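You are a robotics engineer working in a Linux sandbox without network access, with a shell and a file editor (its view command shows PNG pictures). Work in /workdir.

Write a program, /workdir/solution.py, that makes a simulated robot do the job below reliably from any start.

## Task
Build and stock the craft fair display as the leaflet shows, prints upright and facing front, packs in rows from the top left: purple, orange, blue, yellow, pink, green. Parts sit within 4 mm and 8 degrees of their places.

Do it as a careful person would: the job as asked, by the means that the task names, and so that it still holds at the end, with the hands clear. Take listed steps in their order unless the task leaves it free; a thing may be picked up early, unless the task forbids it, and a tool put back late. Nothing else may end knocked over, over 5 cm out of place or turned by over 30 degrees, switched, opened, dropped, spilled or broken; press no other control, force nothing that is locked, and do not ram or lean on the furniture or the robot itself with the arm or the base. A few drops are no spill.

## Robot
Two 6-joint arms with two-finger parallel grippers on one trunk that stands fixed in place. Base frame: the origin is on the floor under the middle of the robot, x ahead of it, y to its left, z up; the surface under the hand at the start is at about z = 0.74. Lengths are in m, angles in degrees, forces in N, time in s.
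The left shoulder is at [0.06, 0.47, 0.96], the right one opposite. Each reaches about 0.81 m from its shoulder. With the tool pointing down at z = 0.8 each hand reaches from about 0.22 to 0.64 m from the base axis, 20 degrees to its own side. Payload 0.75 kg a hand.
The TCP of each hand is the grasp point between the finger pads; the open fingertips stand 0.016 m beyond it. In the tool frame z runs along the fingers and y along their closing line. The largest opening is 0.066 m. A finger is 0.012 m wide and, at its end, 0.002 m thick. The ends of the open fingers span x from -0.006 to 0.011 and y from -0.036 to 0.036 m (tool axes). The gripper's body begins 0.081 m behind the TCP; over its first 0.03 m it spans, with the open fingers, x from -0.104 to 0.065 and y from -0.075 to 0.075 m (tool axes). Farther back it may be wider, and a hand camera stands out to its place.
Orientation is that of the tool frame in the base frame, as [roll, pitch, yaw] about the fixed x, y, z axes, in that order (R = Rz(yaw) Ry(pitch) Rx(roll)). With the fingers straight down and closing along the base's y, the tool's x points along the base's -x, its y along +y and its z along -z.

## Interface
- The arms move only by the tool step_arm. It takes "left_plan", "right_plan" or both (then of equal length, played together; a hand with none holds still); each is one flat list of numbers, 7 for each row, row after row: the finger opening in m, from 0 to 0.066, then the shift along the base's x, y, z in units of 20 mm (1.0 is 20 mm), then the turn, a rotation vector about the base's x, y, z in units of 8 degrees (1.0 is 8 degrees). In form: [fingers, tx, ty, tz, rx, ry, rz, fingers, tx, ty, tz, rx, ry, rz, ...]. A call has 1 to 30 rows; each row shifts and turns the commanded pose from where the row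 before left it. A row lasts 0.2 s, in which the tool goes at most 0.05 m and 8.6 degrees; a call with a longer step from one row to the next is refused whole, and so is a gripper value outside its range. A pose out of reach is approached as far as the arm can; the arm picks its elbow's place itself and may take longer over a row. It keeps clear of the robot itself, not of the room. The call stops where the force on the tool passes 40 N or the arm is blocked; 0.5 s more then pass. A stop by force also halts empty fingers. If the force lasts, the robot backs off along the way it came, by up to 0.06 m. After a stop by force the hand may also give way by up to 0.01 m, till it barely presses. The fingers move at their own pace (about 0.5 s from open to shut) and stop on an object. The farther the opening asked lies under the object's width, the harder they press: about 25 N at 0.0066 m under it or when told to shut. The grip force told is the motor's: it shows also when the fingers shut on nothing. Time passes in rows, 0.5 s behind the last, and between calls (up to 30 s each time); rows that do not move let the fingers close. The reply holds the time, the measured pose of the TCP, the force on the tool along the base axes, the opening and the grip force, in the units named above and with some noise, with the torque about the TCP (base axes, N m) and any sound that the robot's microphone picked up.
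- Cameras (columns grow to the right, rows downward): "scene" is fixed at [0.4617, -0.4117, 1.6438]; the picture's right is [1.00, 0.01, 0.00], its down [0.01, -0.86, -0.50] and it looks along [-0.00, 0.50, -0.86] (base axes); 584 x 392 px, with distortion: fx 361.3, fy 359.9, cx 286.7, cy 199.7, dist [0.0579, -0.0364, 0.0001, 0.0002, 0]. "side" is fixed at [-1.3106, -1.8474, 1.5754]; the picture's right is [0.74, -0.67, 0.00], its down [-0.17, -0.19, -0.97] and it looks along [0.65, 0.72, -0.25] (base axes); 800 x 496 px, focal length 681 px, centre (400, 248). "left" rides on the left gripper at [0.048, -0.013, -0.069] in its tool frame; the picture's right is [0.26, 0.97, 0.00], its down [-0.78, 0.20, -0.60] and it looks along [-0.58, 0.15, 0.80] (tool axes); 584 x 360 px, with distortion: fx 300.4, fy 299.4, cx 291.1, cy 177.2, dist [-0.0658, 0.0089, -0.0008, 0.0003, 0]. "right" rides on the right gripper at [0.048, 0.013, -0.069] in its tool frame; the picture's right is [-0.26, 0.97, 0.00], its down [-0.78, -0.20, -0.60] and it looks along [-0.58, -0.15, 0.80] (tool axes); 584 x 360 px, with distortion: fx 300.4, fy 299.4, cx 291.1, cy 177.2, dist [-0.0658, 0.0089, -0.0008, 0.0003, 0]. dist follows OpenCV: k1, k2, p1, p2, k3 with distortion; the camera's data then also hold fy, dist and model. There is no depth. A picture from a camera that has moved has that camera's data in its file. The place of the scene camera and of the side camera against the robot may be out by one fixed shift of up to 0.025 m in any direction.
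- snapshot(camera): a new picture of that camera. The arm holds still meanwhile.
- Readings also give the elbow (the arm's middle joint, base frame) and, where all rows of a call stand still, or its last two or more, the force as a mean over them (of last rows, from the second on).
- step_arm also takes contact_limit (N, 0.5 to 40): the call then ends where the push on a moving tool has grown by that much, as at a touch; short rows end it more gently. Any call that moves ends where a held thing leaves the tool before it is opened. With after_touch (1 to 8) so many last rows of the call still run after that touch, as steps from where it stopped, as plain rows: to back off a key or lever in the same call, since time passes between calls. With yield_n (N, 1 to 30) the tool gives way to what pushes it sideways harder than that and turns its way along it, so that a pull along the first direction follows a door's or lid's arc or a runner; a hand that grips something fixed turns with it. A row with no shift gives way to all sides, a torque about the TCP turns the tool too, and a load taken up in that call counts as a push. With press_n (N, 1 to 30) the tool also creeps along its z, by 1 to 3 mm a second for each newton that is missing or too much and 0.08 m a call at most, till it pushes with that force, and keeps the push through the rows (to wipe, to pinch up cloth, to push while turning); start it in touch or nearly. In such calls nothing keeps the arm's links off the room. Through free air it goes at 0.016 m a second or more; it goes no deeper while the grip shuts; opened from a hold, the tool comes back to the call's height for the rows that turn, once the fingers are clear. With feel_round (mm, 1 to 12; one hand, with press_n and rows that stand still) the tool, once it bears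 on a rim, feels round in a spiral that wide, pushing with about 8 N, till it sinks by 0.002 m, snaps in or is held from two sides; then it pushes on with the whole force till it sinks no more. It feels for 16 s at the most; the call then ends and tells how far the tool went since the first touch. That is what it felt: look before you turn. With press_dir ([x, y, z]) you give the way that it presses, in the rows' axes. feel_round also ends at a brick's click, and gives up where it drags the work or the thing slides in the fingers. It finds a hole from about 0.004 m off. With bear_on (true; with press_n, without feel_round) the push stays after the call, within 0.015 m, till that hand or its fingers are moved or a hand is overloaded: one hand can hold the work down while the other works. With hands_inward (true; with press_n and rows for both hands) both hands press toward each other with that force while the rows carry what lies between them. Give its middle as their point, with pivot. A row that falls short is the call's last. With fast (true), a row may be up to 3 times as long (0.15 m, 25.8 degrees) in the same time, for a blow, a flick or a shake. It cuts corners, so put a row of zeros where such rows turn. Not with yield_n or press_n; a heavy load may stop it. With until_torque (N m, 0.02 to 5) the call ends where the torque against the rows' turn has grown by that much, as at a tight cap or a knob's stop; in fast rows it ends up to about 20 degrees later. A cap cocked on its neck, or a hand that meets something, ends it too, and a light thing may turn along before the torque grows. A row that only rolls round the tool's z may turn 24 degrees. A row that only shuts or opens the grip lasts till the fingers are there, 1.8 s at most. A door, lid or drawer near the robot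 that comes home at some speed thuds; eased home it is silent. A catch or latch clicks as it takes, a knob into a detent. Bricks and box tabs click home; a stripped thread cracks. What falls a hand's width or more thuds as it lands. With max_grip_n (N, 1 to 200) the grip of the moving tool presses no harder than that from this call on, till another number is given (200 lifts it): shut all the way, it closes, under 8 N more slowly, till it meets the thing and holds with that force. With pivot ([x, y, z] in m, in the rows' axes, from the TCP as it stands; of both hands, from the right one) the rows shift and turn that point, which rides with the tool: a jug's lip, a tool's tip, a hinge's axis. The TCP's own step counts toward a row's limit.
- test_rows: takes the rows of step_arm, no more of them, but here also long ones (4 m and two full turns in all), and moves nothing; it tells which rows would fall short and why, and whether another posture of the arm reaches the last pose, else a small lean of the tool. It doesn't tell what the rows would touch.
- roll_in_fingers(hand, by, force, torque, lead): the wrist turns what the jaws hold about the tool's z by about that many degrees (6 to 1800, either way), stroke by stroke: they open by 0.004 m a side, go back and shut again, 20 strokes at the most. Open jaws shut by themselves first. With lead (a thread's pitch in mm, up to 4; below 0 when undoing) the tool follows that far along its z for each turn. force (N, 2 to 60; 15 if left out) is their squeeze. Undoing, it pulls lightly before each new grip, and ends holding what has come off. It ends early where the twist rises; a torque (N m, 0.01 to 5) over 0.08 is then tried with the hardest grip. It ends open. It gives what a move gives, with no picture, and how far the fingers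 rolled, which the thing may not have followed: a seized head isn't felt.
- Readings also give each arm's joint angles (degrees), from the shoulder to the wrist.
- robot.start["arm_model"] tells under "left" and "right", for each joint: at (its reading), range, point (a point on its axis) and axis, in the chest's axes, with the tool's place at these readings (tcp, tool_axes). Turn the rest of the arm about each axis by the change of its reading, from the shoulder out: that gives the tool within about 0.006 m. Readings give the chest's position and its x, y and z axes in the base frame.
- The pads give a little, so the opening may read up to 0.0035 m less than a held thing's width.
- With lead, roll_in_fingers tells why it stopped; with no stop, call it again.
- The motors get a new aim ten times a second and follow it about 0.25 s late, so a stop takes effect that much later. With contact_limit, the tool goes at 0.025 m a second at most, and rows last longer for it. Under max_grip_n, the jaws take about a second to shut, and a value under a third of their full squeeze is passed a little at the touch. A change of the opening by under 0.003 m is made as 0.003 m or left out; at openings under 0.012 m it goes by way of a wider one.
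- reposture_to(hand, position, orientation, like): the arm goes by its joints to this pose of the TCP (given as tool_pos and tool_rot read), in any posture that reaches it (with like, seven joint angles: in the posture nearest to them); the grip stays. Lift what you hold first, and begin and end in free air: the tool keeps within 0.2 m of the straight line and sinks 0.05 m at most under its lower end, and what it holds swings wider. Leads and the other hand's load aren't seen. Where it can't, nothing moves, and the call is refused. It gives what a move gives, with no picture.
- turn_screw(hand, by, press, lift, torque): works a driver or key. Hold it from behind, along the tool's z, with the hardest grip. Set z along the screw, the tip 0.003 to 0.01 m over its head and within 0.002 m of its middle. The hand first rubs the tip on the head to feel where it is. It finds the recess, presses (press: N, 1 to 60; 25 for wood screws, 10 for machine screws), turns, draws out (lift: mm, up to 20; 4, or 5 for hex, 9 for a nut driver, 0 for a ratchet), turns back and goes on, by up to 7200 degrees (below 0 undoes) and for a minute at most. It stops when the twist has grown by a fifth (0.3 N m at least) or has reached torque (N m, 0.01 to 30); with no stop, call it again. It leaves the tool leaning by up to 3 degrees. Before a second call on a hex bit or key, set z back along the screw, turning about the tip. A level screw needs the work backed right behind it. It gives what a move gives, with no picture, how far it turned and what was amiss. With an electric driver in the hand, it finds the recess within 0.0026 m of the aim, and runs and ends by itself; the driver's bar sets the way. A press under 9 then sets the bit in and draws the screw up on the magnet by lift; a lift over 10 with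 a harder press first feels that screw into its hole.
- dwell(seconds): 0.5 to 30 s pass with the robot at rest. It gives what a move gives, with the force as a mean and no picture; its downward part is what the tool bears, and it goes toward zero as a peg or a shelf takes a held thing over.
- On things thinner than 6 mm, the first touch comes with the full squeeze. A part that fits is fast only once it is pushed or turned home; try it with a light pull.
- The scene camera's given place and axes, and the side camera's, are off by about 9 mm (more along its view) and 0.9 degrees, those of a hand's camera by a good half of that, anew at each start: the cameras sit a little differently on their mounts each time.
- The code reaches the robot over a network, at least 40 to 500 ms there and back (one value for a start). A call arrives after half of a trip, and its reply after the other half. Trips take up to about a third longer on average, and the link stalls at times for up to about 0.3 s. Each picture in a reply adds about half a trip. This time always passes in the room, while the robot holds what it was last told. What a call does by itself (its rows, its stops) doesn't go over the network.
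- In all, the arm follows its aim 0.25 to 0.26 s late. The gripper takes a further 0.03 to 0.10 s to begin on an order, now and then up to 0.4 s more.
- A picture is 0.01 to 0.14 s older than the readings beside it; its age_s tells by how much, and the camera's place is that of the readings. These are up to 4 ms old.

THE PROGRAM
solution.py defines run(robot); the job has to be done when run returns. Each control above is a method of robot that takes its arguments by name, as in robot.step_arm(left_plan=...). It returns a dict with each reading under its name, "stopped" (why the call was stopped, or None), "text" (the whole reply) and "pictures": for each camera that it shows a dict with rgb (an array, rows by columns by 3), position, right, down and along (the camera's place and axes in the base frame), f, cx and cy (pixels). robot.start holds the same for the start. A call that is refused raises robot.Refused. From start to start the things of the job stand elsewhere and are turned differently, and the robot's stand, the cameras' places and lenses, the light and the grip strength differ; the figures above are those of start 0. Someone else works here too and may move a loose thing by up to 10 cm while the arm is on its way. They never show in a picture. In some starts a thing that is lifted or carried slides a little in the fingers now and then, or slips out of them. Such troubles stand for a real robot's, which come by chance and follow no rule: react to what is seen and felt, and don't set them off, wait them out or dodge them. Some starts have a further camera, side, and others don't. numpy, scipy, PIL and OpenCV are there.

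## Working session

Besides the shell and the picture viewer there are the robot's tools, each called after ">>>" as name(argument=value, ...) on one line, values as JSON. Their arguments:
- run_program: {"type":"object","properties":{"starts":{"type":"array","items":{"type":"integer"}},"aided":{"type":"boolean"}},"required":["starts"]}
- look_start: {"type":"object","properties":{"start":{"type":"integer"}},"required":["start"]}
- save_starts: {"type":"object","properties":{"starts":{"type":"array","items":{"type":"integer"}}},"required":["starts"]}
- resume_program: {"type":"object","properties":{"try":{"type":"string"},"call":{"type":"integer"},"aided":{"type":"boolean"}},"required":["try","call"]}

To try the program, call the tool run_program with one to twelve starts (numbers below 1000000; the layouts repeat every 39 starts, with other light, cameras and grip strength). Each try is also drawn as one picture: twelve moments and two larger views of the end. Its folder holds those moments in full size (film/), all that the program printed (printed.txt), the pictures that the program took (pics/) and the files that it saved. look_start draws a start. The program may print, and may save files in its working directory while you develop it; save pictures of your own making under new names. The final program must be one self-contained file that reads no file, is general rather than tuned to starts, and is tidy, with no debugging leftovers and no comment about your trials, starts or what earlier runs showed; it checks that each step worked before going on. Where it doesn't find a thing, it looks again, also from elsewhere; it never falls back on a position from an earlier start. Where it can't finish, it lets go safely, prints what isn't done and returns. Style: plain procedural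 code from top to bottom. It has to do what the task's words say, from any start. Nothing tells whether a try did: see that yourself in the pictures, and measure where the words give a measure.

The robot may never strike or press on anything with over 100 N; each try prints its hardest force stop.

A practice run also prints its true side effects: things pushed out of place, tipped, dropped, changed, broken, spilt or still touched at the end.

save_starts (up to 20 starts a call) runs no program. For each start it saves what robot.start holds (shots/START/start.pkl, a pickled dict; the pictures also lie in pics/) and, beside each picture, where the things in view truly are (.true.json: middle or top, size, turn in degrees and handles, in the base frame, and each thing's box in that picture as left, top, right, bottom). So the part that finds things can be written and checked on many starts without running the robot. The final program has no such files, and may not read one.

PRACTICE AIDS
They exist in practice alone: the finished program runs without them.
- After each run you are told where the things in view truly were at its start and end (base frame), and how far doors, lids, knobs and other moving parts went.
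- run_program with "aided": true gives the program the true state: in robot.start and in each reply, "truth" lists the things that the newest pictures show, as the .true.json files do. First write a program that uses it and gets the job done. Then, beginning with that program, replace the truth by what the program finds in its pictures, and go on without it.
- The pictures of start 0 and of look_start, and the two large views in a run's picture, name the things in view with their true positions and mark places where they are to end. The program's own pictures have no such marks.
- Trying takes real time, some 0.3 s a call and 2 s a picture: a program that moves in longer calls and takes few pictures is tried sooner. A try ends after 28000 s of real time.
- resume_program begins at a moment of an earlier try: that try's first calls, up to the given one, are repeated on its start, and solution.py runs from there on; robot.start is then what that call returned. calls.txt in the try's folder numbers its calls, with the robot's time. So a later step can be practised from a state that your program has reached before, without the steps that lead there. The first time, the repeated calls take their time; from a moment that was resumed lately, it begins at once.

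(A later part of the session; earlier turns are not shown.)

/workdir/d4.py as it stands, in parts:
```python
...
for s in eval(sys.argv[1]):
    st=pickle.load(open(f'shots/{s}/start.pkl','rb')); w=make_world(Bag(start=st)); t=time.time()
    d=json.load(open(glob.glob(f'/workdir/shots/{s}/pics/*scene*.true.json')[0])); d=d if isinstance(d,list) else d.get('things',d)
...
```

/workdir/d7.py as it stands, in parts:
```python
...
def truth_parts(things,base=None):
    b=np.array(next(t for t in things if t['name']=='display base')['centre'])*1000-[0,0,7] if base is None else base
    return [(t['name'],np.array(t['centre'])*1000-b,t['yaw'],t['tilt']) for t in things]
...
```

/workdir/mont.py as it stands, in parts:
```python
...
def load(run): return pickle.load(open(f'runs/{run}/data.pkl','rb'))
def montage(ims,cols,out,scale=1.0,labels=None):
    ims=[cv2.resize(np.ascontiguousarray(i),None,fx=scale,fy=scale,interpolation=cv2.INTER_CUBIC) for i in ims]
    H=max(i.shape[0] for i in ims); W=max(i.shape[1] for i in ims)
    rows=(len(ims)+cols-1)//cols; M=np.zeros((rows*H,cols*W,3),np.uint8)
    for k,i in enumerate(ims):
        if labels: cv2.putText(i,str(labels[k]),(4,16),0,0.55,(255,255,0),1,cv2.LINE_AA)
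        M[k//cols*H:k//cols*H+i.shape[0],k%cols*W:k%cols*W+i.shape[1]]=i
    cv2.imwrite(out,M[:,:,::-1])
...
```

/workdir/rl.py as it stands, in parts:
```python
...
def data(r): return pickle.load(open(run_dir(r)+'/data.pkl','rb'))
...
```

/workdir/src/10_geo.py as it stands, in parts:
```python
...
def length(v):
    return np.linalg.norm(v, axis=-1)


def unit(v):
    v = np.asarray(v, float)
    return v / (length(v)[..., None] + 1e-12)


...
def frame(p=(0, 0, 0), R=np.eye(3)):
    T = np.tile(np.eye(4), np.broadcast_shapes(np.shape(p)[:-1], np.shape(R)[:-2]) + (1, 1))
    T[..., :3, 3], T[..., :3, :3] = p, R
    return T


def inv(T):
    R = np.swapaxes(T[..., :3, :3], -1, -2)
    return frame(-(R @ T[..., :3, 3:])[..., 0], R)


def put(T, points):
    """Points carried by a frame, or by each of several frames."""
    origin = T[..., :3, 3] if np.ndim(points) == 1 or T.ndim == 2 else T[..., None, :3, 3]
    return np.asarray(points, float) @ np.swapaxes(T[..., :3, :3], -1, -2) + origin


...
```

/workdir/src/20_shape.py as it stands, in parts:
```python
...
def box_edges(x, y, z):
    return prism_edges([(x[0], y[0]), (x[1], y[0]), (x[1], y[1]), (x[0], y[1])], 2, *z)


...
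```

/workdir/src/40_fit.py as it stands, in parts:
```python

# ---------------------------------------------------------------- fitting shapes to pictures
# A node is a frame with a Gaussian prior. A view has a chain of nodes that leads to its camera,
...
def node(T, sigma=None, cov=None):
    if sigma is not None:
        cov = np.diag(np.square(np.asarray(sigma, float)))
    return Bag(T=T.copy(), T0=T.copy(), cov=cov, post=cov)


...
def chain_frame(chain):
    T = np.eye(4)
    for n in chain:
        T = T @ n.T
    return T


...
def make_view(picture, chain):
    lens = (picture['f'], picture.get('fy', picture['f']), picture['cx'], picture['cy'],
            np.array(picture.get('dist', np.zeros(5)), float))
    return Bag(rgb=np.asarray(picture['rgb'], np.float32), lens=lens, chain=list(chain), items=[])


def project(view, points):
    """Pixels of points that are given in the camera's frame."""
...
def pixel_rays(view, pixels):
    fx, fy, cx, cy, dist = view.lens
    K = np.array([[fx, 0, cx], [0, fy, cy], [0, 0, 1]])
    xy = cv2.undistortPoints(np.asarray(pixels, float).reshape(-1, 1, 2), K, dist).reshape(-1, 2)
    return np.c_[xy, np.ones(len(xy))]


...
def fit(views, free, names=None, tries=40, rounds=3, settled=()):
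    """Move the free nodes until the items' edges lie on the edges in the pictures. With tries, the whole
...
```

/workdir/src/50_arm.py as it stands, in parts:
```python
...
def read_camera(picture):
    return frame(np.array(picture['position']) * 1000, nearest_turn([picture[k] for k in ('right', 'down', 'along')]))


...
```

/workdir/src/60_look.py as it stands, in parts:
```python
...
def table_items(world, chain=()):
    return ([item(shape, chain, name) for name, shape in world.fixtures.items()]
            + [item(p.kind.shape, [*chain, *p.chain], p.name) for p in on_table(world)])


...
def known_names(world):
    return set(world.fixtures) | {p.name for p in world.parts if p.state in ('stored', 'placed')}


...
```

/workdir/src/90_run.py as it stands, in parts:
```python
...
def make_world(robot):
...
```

```bash
cd /workdir && cat > w2.py <<'E'
exec(open('rl.py').read())
def truth(s,cam='scene'):
    d=json.load(open(glob.glob(f'/workdir/shots/{s}/pics/*{cam}*.true.json')[0])); return d if isinstance(d,list) else d.get('things',d)
def board_xy(s):
    for cam in ('scene','side','left','right'):
        for t in truth(s,cam):
            if t['name']=='display base': return np.r_[np.array(t['centre'][:2])*1000,748]
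def fitted(s,cam):
    st=pickle.load(open(f'shots/{s}/start.pkl','rb')); w=make_world(Bag(start=st)); p=st['pictures'][cam]
    n=node(frame(-board_xy(s))@read_camera(p),[12,12,15,.9,.9,.9]); v=make_view(p,[n]); v.items=table_items(w)
    m=fit([v],[n],known_names(w),300,4); return v,m
BOX={'wall':((-400,450),(600,601),(-8,600)),'chest':((-100,450),(-1400,-600),(-700,150)),'basket':((215,420),(330,560),(-8,70)),'leaf':((190,400),(-170,250),(-8,260)),'shirt':((200,400),(-480,-280),(-8,25)),'table':((-220,450),(-560,590),(-9,-8))}
if len(sys.argv)>2: BOX.update(eval(sys.argv[2]))
ims=[]
for s,cam in eval(sys.argv[1]):
    v,m=fitted(s,cam); print(s,cam,m.found.mean(),np.sqrt(np.diag(m.cov)))
    sc=800/v.rgb.shape[1]; im=cv2.resize(v.rgb.astype(np.uint8),None,fx=sc,fy=sc,interpolation=cv2.INTER_CUBIC)
    for k,(name,b) in enumerate(BOX.items()):
        for e in box_edges(*b):
            P=put(inv(chain_frame(v.chain)),np.linspace(e[:3],e[3:6],40)); px=(project(v,P)+.5)*sc-.5
            ok=(P[:,2]>50)&(length(P[:,:2]/P[:,2:])<1.2)
            for a,b2,o in zip(px,px[1:],ok[1:]&ok[:-1]):
                if o: cv2.line(im,tuple(np.round(a).astype(int)),tuple(np.round(b2).astype(int)),[(255,0,0),(0,0,255),(0,160,0),(255,0,255),(255,128,0),(0,200,200)][k%6],1,cv2.LINE_AA)
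    ims.append(im)
montage(ims,2,'v/m.png',1)
E
python w2.py "[(1,'side'),(2,'side'),(3,'side'),(1,'scene')]"
```

```text
1 side 0.8071794871794872 [1.04 1.12 1.26 0.05 0.05 0.07]
2 side 0.9166666666666666 [0.52 0.66 0.4  0.04 0.04 0.05]
3 side 0.7901069518716578 [2.23 2.47 2.72 0.09 0.08 0.11]
1 scene 0.851145038167939 [1.59 1.39 0.85 0.09 0.1  0.1 ]
```

View /workdir/v/m.png

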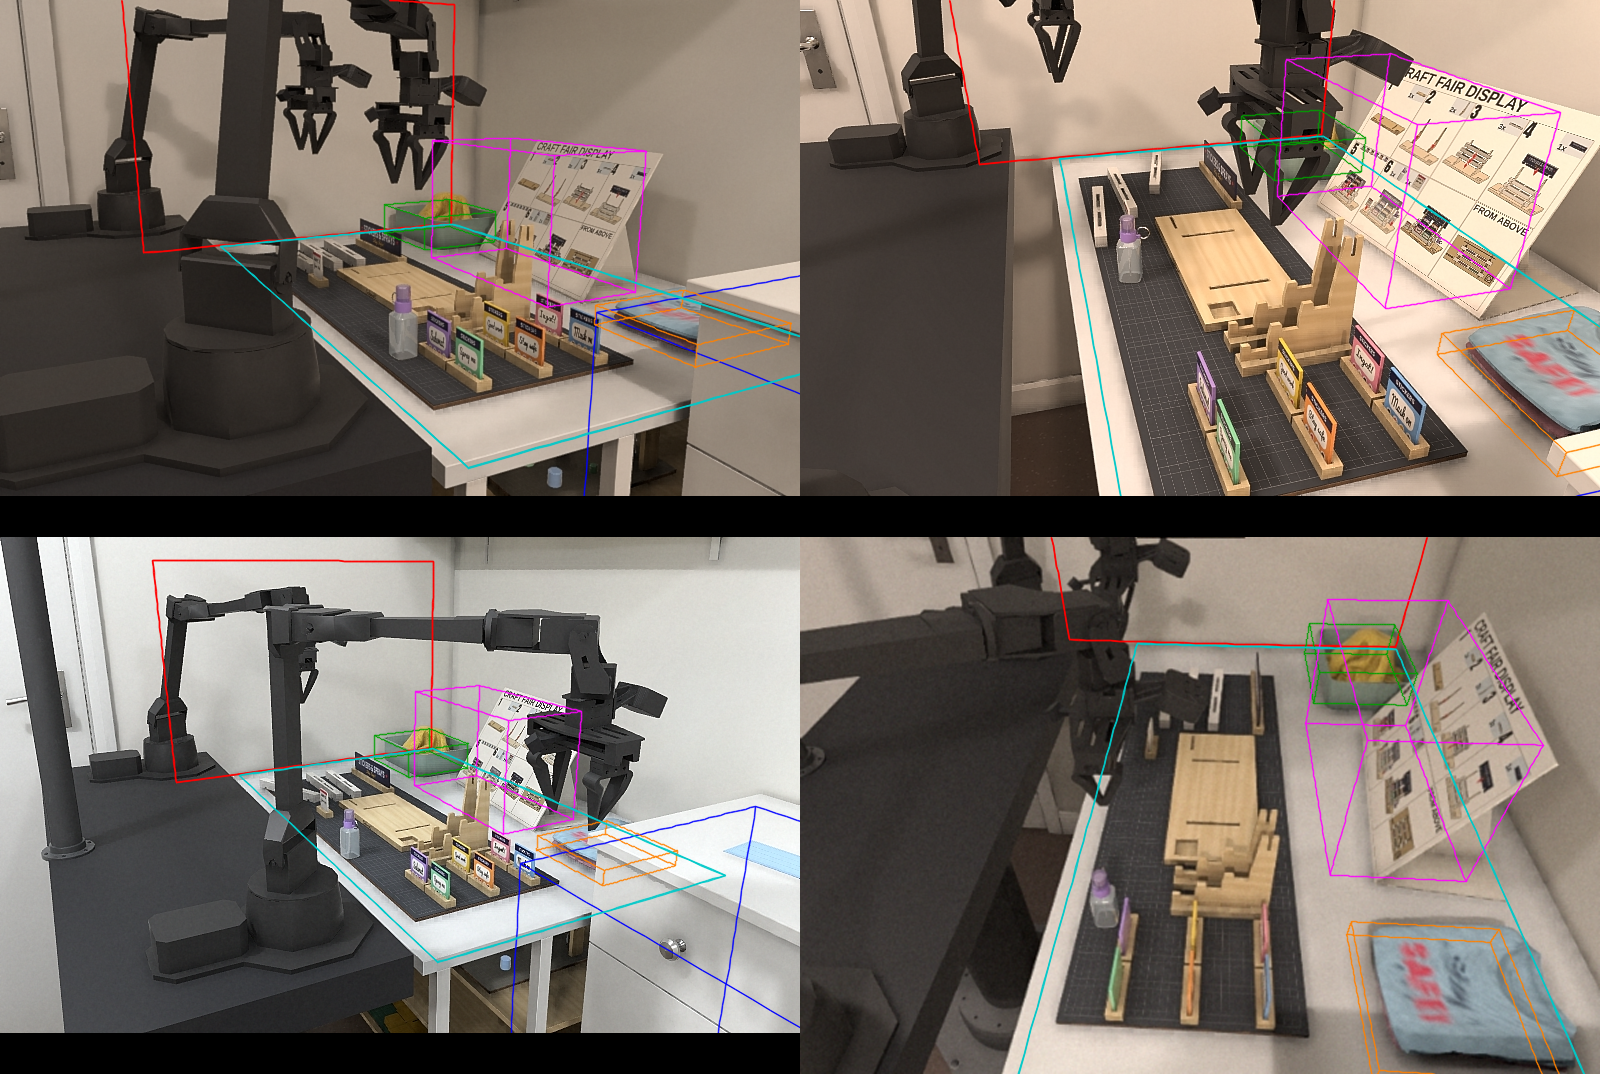

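```bash
cd /workdir && cat > w3.py <<'E'
src_=open('w2.py').read().split("BOX=")[0]; exec(src_)
V={k:fitted(*k)[0] for k in [(1,'side'),(2,'side'),(3,'side'),(1,'scene')]}
def tri(obs):
    A=np.zeros((3,3));b=np.zeros(3);L=[]
    for k,px in obs.items():
        v=V[k]; sc=800/v.rgb.shape[1]; T=chain_frame(v.chain); d=unit(T[:3,:3]@pixel_rays(v,(np.array(px)+.5)/sc-.5)[0]); M=np.eye(3)-np.outer(d,d); A+=M;b+=M@T[:3,3];L.append((M,T[:3,3]))
    p=np.linalg.solve(A,b); return p,[round(float(length(M@(p-o))),1) for M,o in L]
a,b,c,s=V
print('chest',tri({a:(689,279),b:(751,455),c:(586,296)}))
print('leaf br',tri({a:(587,301),b:(683,316),s:(571,342)}))
print('leaf tr',tri({a:(664,153),s:(757,226)}))
print('leaf tl',tri({a:(538,140),s:(684,73),c:(504,151)}))
print('table fr',tri({a:(444,468),c:(426,424)}))
print('table fl',tri({b:(253,161),s:(330,109)}))
print('basket',tri({a:(445,222),s:(513,157),c:(421,214)}))
print('back corner',tri({a:(476,100),c:(455,60)}))
E
python w3.py
```

```text
chest (array([  53.96, -575.28,  160.24]), [2.0, 1.1, 1.2])
leaf br (array([ 254.74, -224.36,   18.09]), [19.3, 39.9, 26.3])
leaf tr (array([ 404.08, -206.1 ,  258.78]), [2.1, 2.1])
leaf tl (array([455.21, 213.84, 255.42]), [1.1, 4.7, 5.3])
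table fr (array([-180.21, -451.65,  -78.14]), [3.1, 3.1])
table fl (array([-235.21,  573.  ,   -7.55]), [0.5, 0.5])
basket (array([188.14, 200.46,  93.82]), [12.4, 2.5, 11.0])
back corner (array([3069.49, 4562.43,  306.16]), [14.7, 14.7])
```

```bash
cd /workdir && cut -c1-250 runs/014_start2/log.txt | sed -n 14,175p
```

```text
  28.1     play n14 r 17 at [  33.8 -466.5  221.2] miss [1.2 0.4 1.6] dq [ 0.1  -0.11 -0.05  0.23 -0.3   0.13] w 65.9 F [-4.9  0.5  0.3]
  28.1   look#4 n15 0.2s known 0.99/236 l [-0.4 -0.6  0.3 -0.1 -0.2 -0. ]
  28.1   look#5 n16 0.4s known 0.82/704 r [ 0.1 -0.3 -0.8  0.4  0.   0.1]
  33.4     play n17 r 7 at [  70.9 -535.8  251.2] miss [-1.3  0.5 -0.4] dq [ 0.14 -0.15 -0.02 -0.65  0.11  0.64] w 65.9 F [-7.7  2.4 -0.8]
  33.4   look#6 n18 0.3s known 0.82/489 r [-0.   0.1 -0.7  0.1  0.2 -0.1]
  33.4 TAKE_STOCK
  52.9     play n19 r 13 at [ -71.  -781.7  232. ] miss [ 1.1 -0.   1.4] dq [ 0.21 -0.15 -0.07 -0.2  -0.29  0.55] w 65.9 F [ 5.6 -5.3  0.3]
  52.9   look#7 n20 0.1s known 0.88/116 r [-0.3  0.8 -0.1  0.2 -0.   0.1]
  57.4     play n21 r 9 at [-244.  -731.   214.2] miss [ 2.   0.6 -1.9] dq [ 0.35  0.4   0.41  0.92 -0.39 -1.23] w 65.9 F [ 1.7 -4.8 -2.2]
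  57.4   look#8 n22 0.1s known 0.71/104 r [-0.6 -0.5  0.1  0.3  0.   0.2]
  72.9     play n23 l 10 at [-109.9  460.2  289.5] miss [ 0.  -1.1  1.3] dq [ 0.16 -0.24  0.01  0.04 -0.07 -0.15] w 65.9 F [ 2.2  0.8 -2.5]
  72.9     play n23 r 11 at [-204.8 -530.8  268.3] miss [ 0.1  1.  -0.3] dq [0.26 0.13 0.01 0.02 0.   0.12] w 65.9 F [ 1.6 -1.7 -0.9]
  72.9   look#9 n24 0.2s known 0.83/178 l [ 0.7 -0.8 -0.6  0.   0.1 -0.1]
  72.9   look#10 n25 0.2s known 0.78/478 r [-0.9  0.8 -0.   0.1  0.   0.1]
  72.9   stock 38s [('pack 1', 'stored', 'purple'), ('pack 2', 'stored', 'green'), ('pack 3', 'stored', 'yellow'), ('pack 4', 'stored', 'orange'), ('pack 5', 'stored', 'pink'), ('pack 6', 'stored', 'blue'), ('spray', 'missing', None)]
  72.9         shelf 1 loose [-26.  410.9  -0.1] [ -0.    0.1 167.1]
  72.9         shelf 2 loose [-115.2  314.1    0.2] [0.4 0.  2. ]
  72.9         shelf 3 loose [-25.8 411.1  21.9] [179.9   0.2 167. ]
  72.9 DO_JOB left side real 125
  72.9 PICK_UP side 1 right cost 13.7 w6 p[-26   0  42] a[ 0.87  0.   -0.5 ] c[0.5  0.   0.87] real 125
  98.7     play n27 r 48 at [ -49.5 -204.4   79.2] miss [14.2  0.4  7.7] dq [-1.27  0.43 -1.76 -1.05  0.79  0.69] w 65.9 F [-1.8 -4.3  3.5]
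  98.7   look#11 n28 0.8s known 0.82/531 r [ 0.8  0.5  0.6  0.1  0.3 -0. ]
  98.7        side 1 stored 0.71/72 at [  15.4 -205.     3.     0.1   -0.3    0.1] moved [-0.1 -0.3 -0.  -0.  -0.2  0. ] sd [0.5 0.2 0.3 0.2 0.5 0.1]
 102.6     play n29 r 3 at [ -37.5 -206.6   61.1] miss [ 6.5 -1.4  1.7] dq [-0.71  0.3  -0.58 -0.81  0.24  0.57] w 17.7 F [-3.3 -4.1  2.8]
 104.2     play n30 r 2 at [ -42.7 -206.    59.8] miss [ 1.3 -0.8  0.5] dq [-0.17  0.04  0.07 -0.56  0.15  0.62] w 17.7 F [ 3.8  5.  -6.4]
 106.3     play n31 r 4 at [ -22.5 -205.5   46.6] miss [-1.9 -0.3  0.7] dq [ 0.3  -0.11  0.22  0.35  0.49  0.06] w 17.7 F [-3.8 -2.8  3.3]
 107.7     play n32 r 1 at [ -20.5 -205.3   45. ] miss [ 0.1 -0.1 -1. ] dq [-0.12  0.02  0.07 -0.24 -0.33  0.06] w 17.7 F [-2.9 -2.3  2.6]
 109.5     play n33 r 2 at [ -20.3 -205.    45.1] miss [0.2 0.3 0.1] dq [-0.    0.02 -0.08  0.04 -0.02 -0.02] w 5.1 F [-2.8 -3.9  1.2]
 111.8     play n34 r 5 at [ -21.  -205.8   81.9] miss [-0.7 -0.8  0.8] dq [ 0.02 -0.25  0.24  0.14  0.02  0.22] w 5.1 F [ 2.9  5.5 -5.9]
 111.8 HAND_OVER w6 p[10  0 66] a[ 0.  0. -1.] c[-1.  0. -0.] at [-21. -44.  84. -18. -11.  31.] real 166
 116.7     play n35 l 18 at [-48.   -4.5 218.5] miss [-2.7 -1.2  4.9] dq [ 0.08 -0.55  0.04  0.63  0.24 -0.25] w 65.9 F [ 0.8 -0.5  2.3]
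 116.7     play n35 r 7 at [-63.6 -50.7 119.6] miss [-1.4  1.6 -0.6] dq [ 0.1   0.01 -0.09  0.16 -0.37 -0.01] w 5.1 F [-2.  -3.8  1.6]
 116.7   look#12 n37 1.2s known 0.93/754 l [-0.1  0.5 -0.5  0.2  0.2 -0.1] r [-0.  -0.1  0.  -0.1  0.1 -0.1]
 116.7        side 1 held 0.73/267 at [-22.7 -42.   83.5 -18.  -10.8  30.7] moved [ 0.2 -0.1  0.1 -0.2  0.1 -0.1] sd [0.2 0.1 0.4 0.1 0.3 0.1] slip [ 0.9 -0.  -0.6 -0.1  0.  -0. ]
 121.9     play n38 l 5 at [-36.8 -10.1 178.3] miss [ 0.5 -0.2 -1.9] dq [-0.13  0.01  0.41  0.35 -0.7  -0.29] w 18.1 F [-5.1  6.9 -0.8]
 124.0     play n39 l 4 at [-30.8 -17.1 154.9] miss [-0.5 -0.6 -0. ] dq [ 0.08 -0.11  0.26 -0.   -0.37  0.06] w 18.1 F [-4.9  6.3  1.1]
 125.8     play n40 l 2 at [-30.6 -17.3 154.6] miss [ 0.2 -0.2 -0.4] dq [-0.    0.09 -0.07  0.   -0.01 -0.  ] w 4.9 F [-6.8  6.7  1.6]
 127.6     play n41 r 2 at [-62.8 -50.7 118.7] miss [-0.   0.2 -0.2] dq [ 0.04  0.08 -0.12  0.17  0.09 -0.1 ] w 18.2 F [-2.2 -3.5  1.3]
 129.9     play n42 r 5 at [-104.8  -68.6  141.1] miss [ 0.9 -1.1  3. ] dq [-0.01 -0.24  0.06  0.05  0.5   0.11] w 18.2 F [ 3.2  6.9 -4.8]
 129.9 PUT_IN left w6 p[ 9  0 66] a[ 0.  0. -1.] c[-1.  0. -0.] real 201
 136.7     play n43 l 10 at [ 12.8  86.4 105. ] miss [ 0.3  1.4 -2.4] dq [-0.    0.26 -0.01 -0.37  0.06  0.3 ] w 4.9 F [-0.1 -0.4  2.3]
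 136.7     play n43 r 25 at [-65.8 -18.  104.9] miss [-0.4  0.1 -1.7] dq [ 0.05  0.37 -0.69  0.74  0.32 -1.11] w 65.5 F [-1.6 -9.   2.7]
 136.7   look#13 n45 0.5s known 0.99/445 r [ 0.1  0.3  0.1  0.  -0.1  0. ] l [ 0.1  0.2  0.4  0.   0.1 -0.1]
 136.7        side 1 held 0.79/190 at [-0.4 86.9 29.6  0.4  0.3  0.3] moved [-0.6 -0.   0.1 -0.1  0.3  0.1] sd [0.2 0.1 0.4 0.1 0.2 0.2] slip [-1.  -0.1  0.   0.   0.3 -0. ]
 140.3     play n46 l 2 at [11.7 85.9 97.5] miss [-1.   0.8 -2.6] dq [-0.04  0.3  -0.08  0.09  0.3  -0.29] w 4.9 F [ 1.3 -0.5  1.3]
 141.8     play n47 l 1 at [12.5 85.  92.8] miss [-0.3 -0.1 -1.2] dq [ 0.1   0.05  0.15 -0.23 -0.18 -0.04] w 4.9 F [ 2.5 -1.1  2.9]
 143.6     play n48 l 3 at [12.7 85.8 84. ] miss [-0.   0.7  2. ] dq [-0.08 -0.16 -0.08  0.05  0.33  0.24] w 4.9 F [-5.   3.3  1.9]
 145.4     play n49 l 3 at [12.4 84.9 78.3] miss [-0.3 -0.2  2.3] dq [ 0.11 -0.3   0.12 -0.21  0.06  0.21] w 4.9 F [ 1.  -0.4  4.6]
 145.4   look#14 n51 0.8s known 0.99/392 r [ 0.2  0.1  0.3  0.  -0.   0. ] l [-0.1  0.1  0.2  0.1 -0.1  0.1]
 145.4        side 1 held 0.77/118 at [-0.3 84.9  2.6 -0.2  0.3  0.1] moved [-0.3 -0.  -0.6 -0.3  0.5  0.1] sd [0.4 0.2 0.7 0.3 0.5 0.2] slip [-1.2  0.   0.5  0.2  0.8 -0.1]
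 149.5     play n52 l 2 at [12.4 84.4 78. ] miss [-0.  -0.5 -0.4] dq [ 0.03 -0.01  0.1   0.03 -0.21  0.04] w 18.1 F [ 4.  -2.2  6.1]
 151.9     play n53 l 6 at [ 10.   85.7 141.2] miss [-1.9  1.3  1.2] dq [-0.01 -0.72  1.12  0.04 -0.39  0.  ] w 18.1 F [ 1.9 -1.1 -2.9]
 151.9   look#15 n55 0.5s known 0.98/479 r [ 0.   0.3  0.  -0.  -0.   0. ] l [-0.3  0.2 -0.5  0.  -0.   0. ]
 151.9        side 1 placed 0.81/236 at [-0.2 84.6  3.   0.  -0.   0. ] moved [ 0.1 -0.3  0.4  0.2 -0.3 -0.1] sd [0.3 0.2 0.2 0.1 0.2 0.1]
 151.9 DO_JOB right side real 263
 151.9 PICK_UP side 2 right cost 3.6 w6 p[10  0 66] a[ 0.5   0.   -0.87] c[0.87 0.   0.5 ] real 263
 158.9     play n56 r 18 at [ -10.6 -252.2  115.5] miss [-2.9  0.4 -3.1] dq [ 0.22 -0.    0.69 -0.37 -0.56  0.62] w 65.5 F [-1.7 -1.5  2.1]
 158.9   look#16 n57 0.3s known 0.90/514 r [-0.6  0.2  0.1 -0.   0.1  0. ]
 158.9        side 2 stored 0.83/69 at [  15.  -253.     3.3    0.1   -0.2    0. ] moved [ 0.1  0.1 -0.   0.1 -0.2  0.1] sd [0.4 0.2 0.3 0.2 0.4 0.1]
 162.1     play n58 r 3 at [   2.8 -252.6   98.9] miss [-0.6  0.6  0.4] dq [ 0.06 -0.14  0.18 -0.02 -0.22  0.07] w 18.2 F [-4.9 -3.4  1.7]
 164.1     play n59 r 4 at [  16.6 -253.8   74. ] miss [-0.4 -0.6 -1.2] dq [-0.06  0.01  0.25 -0.15 -0.31  0.18] w 18.2 F [-5.4 -4.1  2.3]
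 166.0     play n60 r 2 at [  17.4 -253.5   74.2] miss [0.8 0.3 0.2] dq [ 0.01  0.07 -0.09 -0.33 -0.06  0.28] w 5.1 F [-5.8 -4.8  1.8]
 168.2     play n61 r 5 at [  17.7 -253.1  110. ] miss [ 0.2  0.5 -0.2] dq [-0.    0.11 -0.19  0.23  0.11 -0.46] w 5.1 F [-0.2  0.4 -4.7]
 168.2 PUT_IN right w6 p[10  0 65] a[ 0.5   0.   -0.86] c[0.86 0.   0.5 ] real 289
 174.4     play n62 l 24 at [-148.9    9.5  125.7] miss [ 2.6 -2.5 -0.2] dq [-0.12  0.67 -1.16 -0.97  0.62  0.53] w 65.9 F [ 0.6 -0.5  3.3]
 174.4     play n62 r 11 at [  2.3 -81.7 103.8] miss [-0.4  3.3  0.9] dq [ 0.23  0.74 -1.67  0.34  1.16 -0.63] w 5.1 F [-5.6 -7.9  0.9]
 174.4   look#17 n64 1.2s known 0.90/750 l [-0.6 -0.2  0.4  0.  -0.1 -0.1] r [-0.1  0.2 -0.3  0.1  0.1 -0. ]
 174.4        side 2 held 0.80/169 at [ -0.3 -82.   33.    0.    0.3   0.2] moved [0.3 0.1 0.1 0.3 0.1 0. ] sd [0.2 0.1 0.3 0.1 0.3 0.1] slip [ 0.6  0.  -0.6  0.2 -0.4  0.2]
 178.9     play n65 r 3 at [  1.5 -85.1  92.7] miss [-0.5 -0.1 -3.3] dq [-0.12  0.15  0.21  0.51 -0.39 -0.33] w 5.1 F [3.4 3.  1.8]
 180.3     play n66 r 1 at [  2.3 -85.8  92.3] miss [ 0.3 -0.9  2.3] dq [-0.09 -0.26  0.03  0.13  0.22 -0.24] w 5.1 F [-2.1 -1.8  1.5]
 181.8     play n67 r 1 at [  1.8 -84.8  91.6] miss [-0.1  0.2  2.5] dq [ 0.03 -0.3   0.13 -0.06  0.02  0.08] w 5.1 F [0.  0.2 1.8]
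 183.8     play n68 r 4 at [  1.6 -85.2  80.3] miss [-0.4 -0.2  2.3] dq [ 0.03 -0.42  0.41 -0.11 -0.15  0.29] w 5.1 F [0.8 0.4 2.6]
 185.6     play n69 r 3 at [  1.8 -84.5  74.2] miss [-0.2  0.4  2.1] dq [ 0.04 -0.15 -0.13  0.05  0.25  0.28] w 5.1 F [-6.7 -9.1  2.3]
 185.6   look#18 n71 0.5s known 0.88/592 l [-0.2  0.   0.   0.   0.  -0.1] r [-0.3  0.1  0.2  0.1  0.1 -0. ]
 185.6        side 2 held 0.89/111 at [ -0.4 -84.9   2.7  -0.2   0.   -0.1] moved [-0.2 -0.6 -0.5 -0.4  0.1  0.2] sd [0.2 0.1 0.4 0.2 0.4 0.1] slip [ 0.4  0.  -0.5 -0.3 -0.6 -0.2]
 190.3     play n72 r 2 at [  2.1 -84.1  74.3] miss [0.7 0.5 0.5] dq [-0.01  0.18 -0.43  0.04  0.25 -0.18] w 18.2 F [-1.9 -2.4  0.2]
 192.5     play n73 r 5 at [-23.1 -84.1 119.5] miss [ 0.2 -0.1  2.2] dq [ 0.05 -0.33  0.32 -0.35 -0.23  0.22] w 18.2 F [ 7.3  9.6 -1.8]
 192.5   look#19 n75 0.6s known 0.90/777 l [-0.4 -0.2 -0.2 -0.  -0.  -0. ] r [-0.2  0.1 -0.4  0.1  0.1 -0. ]
 192.5        side 2 placed 0.86/158 at [ -0.2 -84.6   2.8  -0.1   0.   -0. ] moved [ 0.2  0.3  0.1  0.2 -0.   0.1] sd [0.3 0.3 0.3 0.2 0.3 0.2]
 192.5 DO_JOB bottom shelf real 346
 192.5 PICK_UP shelf 2 left cost 5.1 w20 p[ 0  0 15] a[ 0. -0. -1.] c[ 0. -1.  0.] real 346
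 201.2     play n76 l 24 at [-115.1  316.8   75.5] miss [ 0.  -1.1  1.4] dq [-0.29 -0.33  0.15  1.13 -0.18 -1.2 ] w 65.9 F [-0.8 -0.2  1.2]
 201.2   look#20 n77 0.2s known 0.92/104 l [ 1.1 -0.3 -0.  -0.  -0.   0. ]
 201.2        shelf 2 loose 0.93/130 at [-114.9  313.5    0.5   -0.    -0.2    2. ] moved [ 0.3 -0.6  0.2 -0.1 -0.5 -0. ] sd [0.2 0.4 0.6 0.6 0.6 0.1]
 204.3     play n78 l 4 at [-113.9  316.5   51.9] miss [ 1.3 -0.9  0.4] dq [ 0.02 -0.04 -0.06  0.15 -0.26  0.14] w 31.9 F [1.  0.6 2.5]
 206.3     play n79 l 4 at [-115.1  316.6   24.1] miss [-0.  -0.7 -0.4] dq [ 0.08  0.02  0.1   0.1  -0.29  0.01] w 31.9 F [ 1.7 -0.2  3.4]
 208.2     play n80 l 2 at [-115.7  316.6   23.7] miss [-0.6 -0.  -0.4] dq [ 0.02  0.04  0.06  0.04 -0.   -0.21] w 19.2 F [-0.8  1.3  3.4]
 210.2     play n81 l 4 at [-116.2  316.5   47.4] miss [-0.4 -0.1 -0.3] dq [ 0.01  0.13 -0.15  0.07  0.33 -0.6 ] w 19.2 F [-0.1 -0.3 -4.9]
 210.2 PUT_IN left w20 p[ 0 -1 14] a[ 0. -0. -1.] c[ 0. -1.  0.] real 370
 220.6     play n83 l 24 at [-37.6  17.2  79.7] miss [10.4 13.9  7.5] dq [-1.46 -1.44  1.33 -0.8  -0.05  0.59] w 19.2 F [-4.   9.6  6.9]
 220.6     play n83 r 39 at [-122.3  -87.5   87. ] miss [-3.2 -1.  -1.3] dq [ 0.08 -0.11  0.34 -0.53  0.12  0.61] w 65.7 F [-0.6 -1.8  1.3]
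 220.6   look#21 n85 0.8s known 0.68/318 r [ 0.7 -0.2  0.5 -0.2  0.1 -0. ] l [0.3 0.8 0.1 0.2 0.  0.1]
 220.6        REFUTED side 2 placed 0.00/30
 220.6        REFUTED tag stored 0.00/30
 220.6        shelf 2 held 0.84/308 at [-37.9  15.1  56.1   3.5  -1.3   1.6] moved [-0.6  0.8 -0.4  3.1 -0.6 -0.3] sd [0.2 0.1 0.2 0.4 0.1 0. ] slip [-1.   0.  -0.5  0.4 -3.2  0.2]
 220.6        side 1 placed 0.62/45 at [-0.6 83.5  2.7  4.8  0.5  0.5] moved [-0.3 -1.  -0.3  4.8  0.5  0.5] sd [0.4 0.6 0.7 0.9 0.8 0.4]
 220.6        side 2 placed 0.00/30 at [ -0.1 -84.6   2.9  -0.    0.2  -0. ] moved [ 0.  -0.   0.1  0.1  0.2  0. ] sd [0.9 0.8 0.7 1.6 1.4 0.8]
 225.3     play n86 l 6 at [-36.7  10.7  73.3] miss [11.4  9.   7.9] dq [-1.17 -0.86  0.1  -0.85  0.02  0.43] w 19.2 F [ 1.7  6.7 17.5]
 227.8     play n87 l 6 at [-64.7 -12.5  50.6] miss [-16.6 -14.3  -8.8] dq [ 1.93  0.5   0.82  0.82 -1.35  1.  ] w 19.2 F [-1.1  2.7  3.2]
 230.2     play n88 l 6 at [-53.6  -3.9  56.4] miss [-5.5 -5.6 -2. ] dq [ 0.61  0.51 -0.59  0.51  0.37 -0.66] w 19.2 F [-0.4 -0.6 -3.2]
 232.0     play n89 l 3 at [-50.4   0.5  53.8] miss [-2.2 -1.2 -4.5] dq [ 0.22  0.28  0.35  0.08 -0.52 -0.04] w 19.2 F [  9.6 -10.6  -3.3]
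 233.6     play n90 l 2 at [-49.4   1.3  57.9] miss [-1.2 -0.5 -0.4] dq [ 0.07  0.2  -0.31  0.14  0.44 -0.08] w 19.2 F [ 1.  -0.5 -4.3]
 235.4     play n91 l 3 at [-46.7   2.2  46.7] miss [ 1.4  0.5 -0.7] dq [-0.05 -0.02  0.17 -0.28 -0.42 -0.05] w 19.2 F [ 1.1 -1.4  2.4]
 237.0     play n92 l 2 at [-46.9   1.9  44.7] miss [1.2 0.2 2.3] dq [-0.04 -0.44  0.41 -0.2  -0.44  0.16] w 19.2 F [0.8 0.5 4.6]
 237.0   look#22 n94 0.8s known 0.73/336 r [ 0.5 -0.2  0.4 -0.1  0.  -0.1] l [0.2 0.3 0.1 0.2 0.2 0.2]
 237.0        REFUTED side 2 placed 0.00/36
 237.0        REFUTED tag stored 0.00/31
 237.0        shelf 2 held 0.86/310 at [-47.1  -0.5  22.8   1.5  -0.5   0.3] moved [-0.2  0.8  1.5  1.7 -0.   0.2] sd [0.2 0.1 0.2 0.2 0.2 0.1] slip [-1.5  0.  -2.   0.3 -5.1 -0.1]
 237.0        side 1 placed 0.66/29 at [ 0.1 84.1  2.9  2.8  0.3 -0.1] moved [ 0.7  0.6  0.1 -2.  -0.2 -0.6] sd [0.4 0.8 0.6 1.6 0.5 0.8]
 237.0        side 2 placed 0.00/36 at [ -0.2 -84.9   2.8   0.6  -0.8   0.3] moved [-0.  -0.3 -0.1  0.6 -0.9  0.3] sd [1.  0.9 0.8 1.7 0.8 0.9]
 241.3     play n95 l 4 at [-47.7   1.   71.7] miss [-0.5 -0.7 -1.3] dq [ 0.09  0.29 -0.31 -0.02  0.18 -0.  ] w 19.0 F [ 2.  -0.4 -4.3]
 241.3   look#23 n97 0.7s known 0.71/308 r [ 0.6  0.2  0.3 -0.1  0.1 -0.1] l [ 0.3 -0.  -0.7  0.1  0.   0. ]
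 241.3        REFUTED side 2 placed 0.00/29
 241.3        REFUTED tag stored 0.00/31
 241.3        shelf 2 held 0.83/318 at [-47.5  -1.4  50.4   1.3  -0.6   0.2] moved [ 0.1 -0.2  0.5 -0.3 -0.3  0. ] sd [0.2 0.1 0.2 0.4 0.1 0. ] slip [-1.7  0.1 -1.9  0.5 -4.8 -0.1]
 241.3        side 1 placed 0.47/15 at [ 0.1 84.3  2.9  2.3  0.   0.2] moved [-0.   0.1 -0.  -0.5 -0.3  0.4] sd [0.8 0.9 0.7 1.7 0.9 0.7]
 241.3        side 2 placed 0.00/29 at [ -0.2 -85.    2.7   0.7  -0.8   0.3] moved [-0.  -0.  -0.   0.1  0.  -0. ] sd [1.  0.8 0.8 1.8 1.7 0.9]
 245.3     play n98 l 3 at [-47.6   1.4  66.4] miss [ 0.4 -0.2  2.4] dq [ 0.08 -0.31  0.12 -0.25 -0.08  0.26] w 19.0 F [10.  -8.8 -2.4]
 247.2     play n99 l 3 at [-48.8   2.5  55.9] miss [-0.8  0.9 -2.1] dq [-0.02 -0.08  0.58  0.04 -0.44 -0.24] w 19.0 F [-1.5  1.4  1.8]
 248.6     play n100 l 1 at [-48.2   1.6  57.5] miss [-0.2 -0.   0.5] dq [ 0.   -0.03 -0.05  0.03  0.12  0.02] w 19.0 F [-7.4  8.4  0.2]
 250.4     play n101 l 3 at [-47.9   1.7  47.4] miss [0.1 0.1 1.4] dq [ 0.02 -0.46  0.62 -0.09 -0.55  0.1 ] w 19.0 F [ 1.7 -0.5  2.1]
 252.0     play n102 l 2 at [-46.9   1.   43. ] miss [ 1.1 -0.7  2. ] dq [-0.02 -0.02 -0.38 -0.05  0.22  0.19] w 19.0 F [-7.9  8.2  2.2]
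 252.0   look#24 n104 0.7s known 0.75/338 r [ 0.6 -0.1  0.4 -0.1  0.1 -0. ] l [0.1 0.1 0.  0.1 0.2 0.1]
 252.0        REFUTED side 2 placed 0.00/36
 252.0        REFUTED tag stored 0.00/31
 252.0        shelf 2 held 0.91/303 at [-47.1  -2.1  21.2  -0.3  -0.2   0.1] moved [-0.1 -0.3  0.2 -0.2 -0.  -0.1] sd [0.2 0.1 0.2 0.2 0.2 0.1] slip [-1.6  0.  -2.   0.3 -4.8 -0.1]
 252.0        side 1 placed 0.57/30 at [ 0.3 84.1  2.8  2.3  0.2  0.1] moved [ 0.2 -0.1 -0.1 -0.   0.1 -0.1] sd [0.3 0.8 0.6 1.6 0.4 0.8]
 252.0        side 2 placed 0.00/36 at [ -0.1 -85.2   2.7   1.4  -0.8   0.6] moved [ 0.1 -0.3 -0.   0.7 -0.   0.3] sd [1.  0.9 0.8 1.7 0.9 0.9]
 256.0     play n105 l 2 at [-46.7   0.7  42.7] miss [ 0.1  0.  -0.5] dq [ 0.    0.08 -0.07 -0.05 -0.   -0.27] w 31.9 F [-6.8  7.8  2.1]
 258.1     play n106 l 4 at [-44.4   3.5  84.1] miss [ 2.1 -0.4  3.5] dq [-0.12 -0.1  -0.49 -0.01  0.24 -0.18] w 31.9 F [ 5.9 -7.5 -3.6]
 258.1   look#25 n108 0.7s known 0.81/467 r [ 0.4  0.1  0.6 -0.   0.  -0.1] l [-0.5 -0.1 -0.5  0.1 -0.1  0.2]
 258.1        REFUTED side 2 placed 0.00/37
 258.1        REFUTED tag stored 0.27/44
 258.1        shelf 2 placed 0.95/350 at [-46.8  -1.7  20.4   0.4  -0.4   0.2] moved [ 0.3  0.3 -0.8  0.7 -0.2  0.2] sd [0.1 0.3 0.1 0.1 0.2 0.1]
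 258.1        side 1 placed 0.67/51 at [ 0.3 84.3  3.   0.7 -0.3  0. ] moved [ 0.   0.2  0.1 -1.5 -0.5 -0.1] sd [0.3 0.6 0.4 0.9 0.4 0.4]
 258.1        side 2 placed 0.00/37 at [ -0.1 -85.4   2.7   1.8  -1.3   0.8] moved [-0.  -0.2 -0.1  0.4 -0.5  0.2] sd [1.  0.9 0.8 1.7 0.9 0.9]
 258.1 DO_JOB middle shelf real 499
 258.1 SETBACK in do_job no way to take the part
 258.1 GET_CLEAR  real 499
 258.1 TAKE_STOCK
 264.4     play n109 l 7 at [-11.6  66.3 251.2] miss [ 0.8 -0.8  0.4] dq [-0.02  0.83 -1.55  0.11  1.18  0.37] w 65.9 F [ 2.  -0.8 -2.2]
 264.4     play n109 r 12 at [ -31.4 -354.1  281.2] miss [ 0.2  1.7 -0.6] dq [ 0.18  0.15 -0.12  0.11 -0.1  -0.12] w 65.7 F [-0.1  0.1 -3. ]
 264.4   look#26 n110 0.2s known 0.85/482 l [-0.2 -0.1 -0.3  0.   0.1  0. ]
 264.4   look#27 n111 0.2s known 0.77/688 r [ 0.2  0.5 -1.   0.   0.   0. ]
 264.4        REFUTED side 2 placed 0.05/38
 270.0     play n112 l 6 at [ 39.6 108.5 241.5] miss [-0.3 -0.2  1.4] dq [ 0.01 -0.33  0.36  0.06 -0.39 -0.13] w 65.9 F [ 9.9 -6.5  2. ]
 270.0     play n112 r 11 at [  47.7 -460.4  240.3] miss [ 0.6  2.1 -2.9] dq [ 0.23  0.29  0.1   0.04 -0.3   0.04] w 65.7 F [ 3.  -0.9  1.7]
 270.0   look#28 n113 0.2s known 0.87/498 l [-0.  -0.1 -0.3  0.   0.   0.1]
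 270.0   look#29 n114 0.2s known 0.68/635 r [-0.2 -0.2  0.4 -0.1  0.1  0.1]
 270.0        REFUTED side 2 placed 0.16/50
 275.8     play n115 r 12 at [  -5.9 -112.   267.5] miss [ 2.5 -0.   5.5] dq [-0.12  0.08 -1.14 -0.09  0.23  0.51] w 65.7 F [ 0.1  0.4 -2.3]
 275.8   look#30 n116 0.2s known 0.68/547 r [ 0.4 -0.5  0.2 -0.1  0.  -0. ]
 275.8        REFUTED side 2 placed 0.00/61
 294.4     play n117 l 16 at [-71.6 511.2 253.4] miss [0.4 2.2 1.1] dq [-0.45  0.05 -0.17  0.53  0.05 -1.21] w 65.9 F [5.3 2.8 0.8]
 294.4     play n117 r 14 at [ -18.8 -538.1  241.4] miss [-5.5  2.4 -2.4] dq [-0.01 -0.79  2.09  0.2  -0.55 -0.49] w 65.7 F [ 7.5 -1.4 -0.9]
 294.4   look#31 n118 0.2s known 0.74/205 l [ 0.5  1.1  0.4 -0.  -0.   0. ]
 294.4        REFUTED sign stored 0.03/38
 294.4   look#32 n119 0.1s known 0.72/357 r [ 0.5 -0.3  0.1  0.   0.  -0. ]
 299.6     play n120 r 8 at [-110.5 -652.8  260.2] miss [0.5 2.2 2. ] dq [ 0.28 -0.2  -0.05  0.19  0.19  0.44] w 65.7 F [ 6.3 -4.  -0.7]
 299.6   look#33 n121 0.2s known 0.78/373 r [ 0.7 -0.   0.  -0.   0.1 -0. ]
 319.0     play n122 l 7 at [-167.1  512.2  319.3] miss [-0.5 -1.  -0.3] dq [-0.43  0.25 -0.17  0.21  1.07 -1.04] w 65.9 F [4.5 0.2 1.1]
 319.0     play n122 r 12 at [ -68.2 -614.7  224. ] miss [ 1.1  0.6 -1.9] dq [ 0.18  0.34 -0.15  0.01 -0.12 -0.52] w 65.7 F [-0.3 -0.7  2.7]
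```

View /workdir/runs/014_start2/film.png

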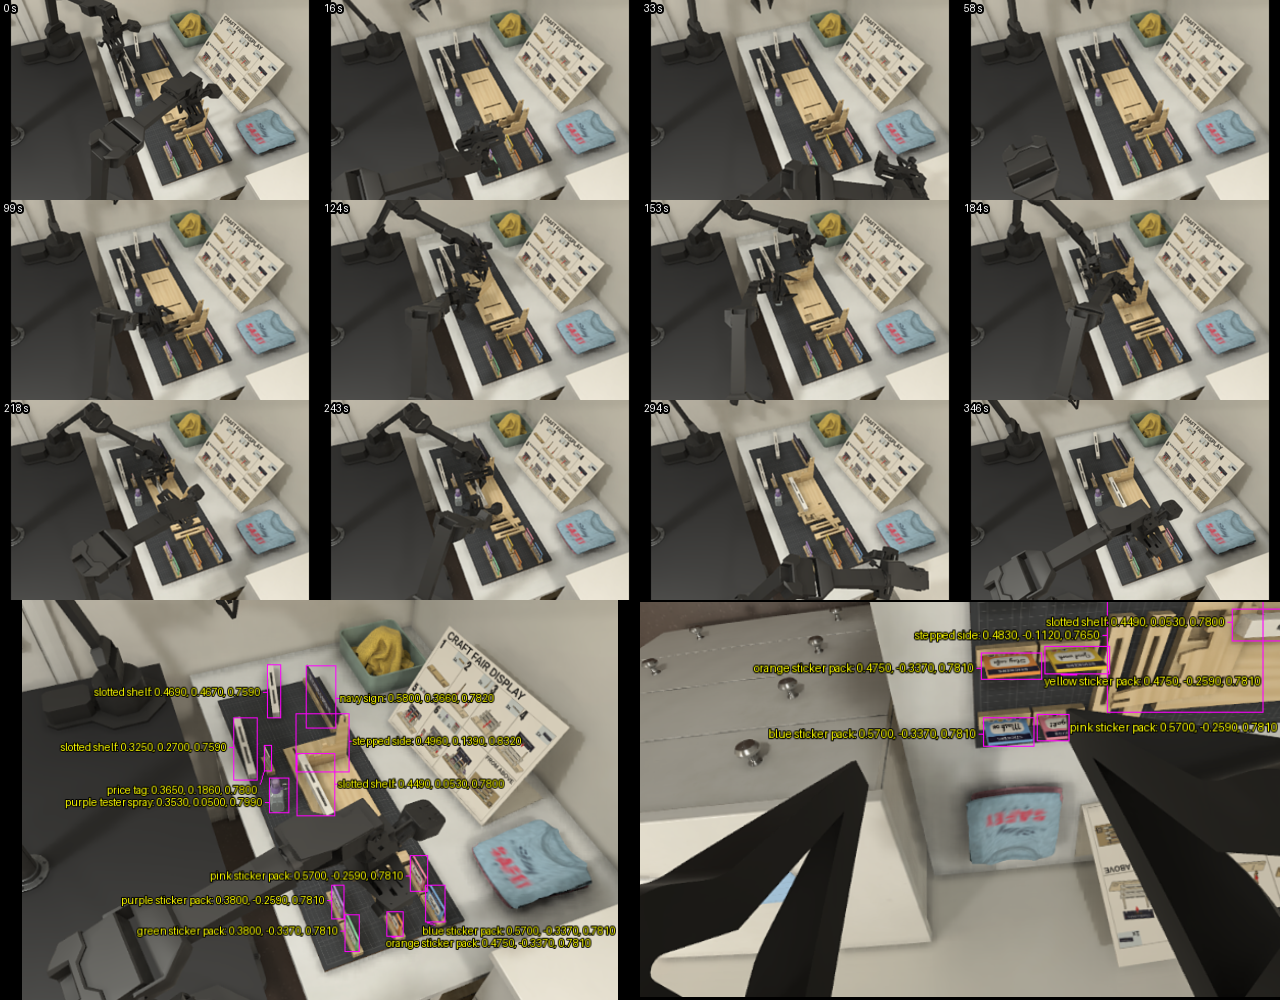

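```bash
cd /workdir && python - <<'E'
exec(open('rl.py').read())
import re,collections
for r in ['014_start2','014_start1']:
    d=data(r)
    for n,c in enumerate(d['calls']):
        for l in c[2]['text'].split('\n'):
            if not re.match(r'(clock|left_|right_|chest|left joints|right joints|stops so far|picture|\w+ camera)',l): print(r,n+1,c[0],l[:200])
E
python rl.py 014_start2 '[19,21]' 2 1.3
```

```text
014_start2 2 snapshot taken
014_start2 3 snapshot taken
014_start2 5 snapshot taken
014_start2 6 snapshot taken
014_start2 7 snapshot taken
014_start2 9 snapshot taken
014_start2 10 snapshot taken
014_start2 12 snapshot taken
014_start2 13 snapshot taken
014_start2 15 snapshot taken
014_start2 16 snapshot taken
014_start2 18 snapshot taken
014_start2 20 snapshot taken
014_start2 22 snapshot taken
014_start2 24 snapshot taken
014_start2 25 snapshot taken
014_start2 28 snapshot taken
014_start2 36 snapshot taken
014_start2 37 snapshot taken
014_start2 44 snapshot taken
014_start2 45 snapshot taken
014_start2 50 snapshot taken
014_start2 51 snapshot taken
014_start2 54 snapshot taken
014_start2 55 snapshot taken
014_start2 57 snapshot taken
014_start2 63 snapshot taken
014_start2 64 snapshot taken
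014_start2 70 snapshot taken
014_start2 71 snapshot taken
014_start2 74 snapshot taken
014_start2 75 snapshot taken
014_start2 77 snapshot taken
014_start2 84 snapshot taken
014_start2 85 snapshot taken
014_start2 93 snapshot taken
014_start2 94 snapshot taken
014_start2 96 snapshot taken
014_start2 97 snapshot taken
014_start2 103 snapshot taken
014_start2 104 snapshot taken
014_start2 107 snapshot taken
014_start2 108 snapshot taken
014_start2 110 snapshot taken
014_start2 111 snapshot taken
014_start2 113 snapshot taken
014_start2 114 snapshot taken
014_start2 116 snapshot taken
014_start2 118 snapshot taken
014_start2 119 snapshot taken
014_start2 121 snapshot taken
014_start2 123 snapshot taken
014_start2 124 snapshot taken
014_start2 126 snapshot taken
014_start1 2 snapshot taken
014_start1 3 snapshot taken
014_start1 5 snapshot taken
014_start1 6 snapshot taken
014_start1 7 snapshot taken
014_start1 9 snapshot taken
014_start1 10 snapshot taken
014_start1 12 snapshot taken
014_start1 13 snapshot taken
014_start1 15 snapshot taken
014_start1 16 snapshot taken
014_start1 18 snapshot taken
014_start1 21 snapshot taken
014_start1 29 snapshot taken
014_start1 30 snapshot taken
014_start1 37 snapshot taken
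014_start1 38 snapshot taken
014_start1 43 snapshot taken
014_start1 44 snapshot taken
014_start1 46 snapshot taken
014_start1 47 snapshot taken
014_start1 54 snapshot taken
014_start1 55 snapshot taken
014_start1 58 snapshot taken
014_start1 59 snapshot taken
014_start1 61 snapshot taken
014_start1 67 snapshot taken
014_start1 68 snapshot taken
014_start1 73 snapshot taken
014_start1 74 snapshot taken
014_start1 77 snapshot taken
014_start1 78 snapshot taken
014_start1 80 snapshot taken
014_start1 87 snapshot taken
014_start1 88 snapshot taken
014_start1 93 snapshot taken
014_start1 94 snapshot taken
014_start1 97 snapshot taken
014_start1 98 snapshot taken
014_start1 100 snapshot taken
014_start1 102 snapshot taken
014_start1 103 snapshot taken
014_start1 105 snapshot taken
014_start1 106 snapshot taken
014_start1 108 snapshot taken
014_start1 114 snapshot taken
014_start1 115 snapshot taken
014_start1 121 snapshot taken
014_start1 122 snapshot taken
014_start1 125 snapshot taken
014_start1 126 snapshot taken
014_start1 129 snapshot taken
014_start1 138 snapshot taken
014_start1 139 snapshot taken
014_start1 145 snapshot taken
014_start1 146 snapshot taken
014_start1 149 snapshot taken
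014_start1 150 snapshot taken
014_start1 152 snapshot taken
014_start1 158 snapshot taken
014_start1 159 snapshot taken
014_start1 165 snapshot taken
014_start1 166 snapshot taken
014_start1 169 snapshot taken
014_start1 170 snapshot taken
014_start1 172 snapshot taken
014_start1 180 snapshot taken
014_start1 181 snapshot taken
014_start1 188 snapshot taken
014_start1 189 snapshot taken
014_start1 194 snapshot taken
014_start1 195 snapshot taken
014_start1 198 snapshot taken
014_start1 199 snapshot taken
014_start1 202 snapshot taken
014_start1 209 snapshot taken
014_start1 210 snapshot taken
014_start1 216 snapshot taken
014_start1 217 snapshot taken
014_start1 220 snapshot taken
014_start1 221 snapshot taken
014_start1 224 snapshot taken
014_start1 230 snapshot taken
014_start1 231 snapshot taken
014_start1 239 snapshot taken
014_start1 240 snapshot taken
014_start1 246 snapshot taken
014_start1 247 snapshot taken
014_start1 250 snapshot taken
014_start1 251 snapshot taken
014_start1 253 snapshot taken
014_start1 259 snapshot taken
014_start1 260 snapshot taken
014_start1 266 snapshot taken
014_start1 267 snapshot taken
014_start1 270 snapshot taken
014_start1 271 snapshot taken
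014_start1 273 snapshot taken
014_start1 281 snapshot taken
014_start1 282 snapshot taken
014_start1 289 snapshot taken
014_start1 290 snapshot taken
014_start1 295 snapshot taken
014_start1 296 snapshot taken
014_start1 299 snapshot taken
014_start1 300 snapshot taken
014_start1 302 snapshot taken
014_start1 308 snapshot taken
014_start1 309 snapshot taken
014_start1 314 snapshot taken
014_start1 315 snapshot taken
014_start1 318 snapshot taken
014_start1 319 snapshot taken
014_start1 322 snapshot taken
014_start1 329 snapshot taken
014_start1 330 snapshot taken
014_start1 335 snapshot taken
014_start1 336 snapshot taken
014_start1 339 snapshot taken
014_start1 340 snapshot taken
014_start1 342 snapshot taken
014_start1 349 snapshot taken
014_start1 350 snapshot taken
014_start1 355 snapshot taken
014_start1 356 snapshot taken
014_start1 359 snapshot taken
014_start1 360 snapshot taken
014_start1 362 snapshot taken
014_start1 363 snapshot taken
014_start1 365 snapshot taken
014_start1 366 snapshot taken
014_start1 368 snapshot taken
014_start1 369 snapshot taken
014_start1 371 snapshot taken
```

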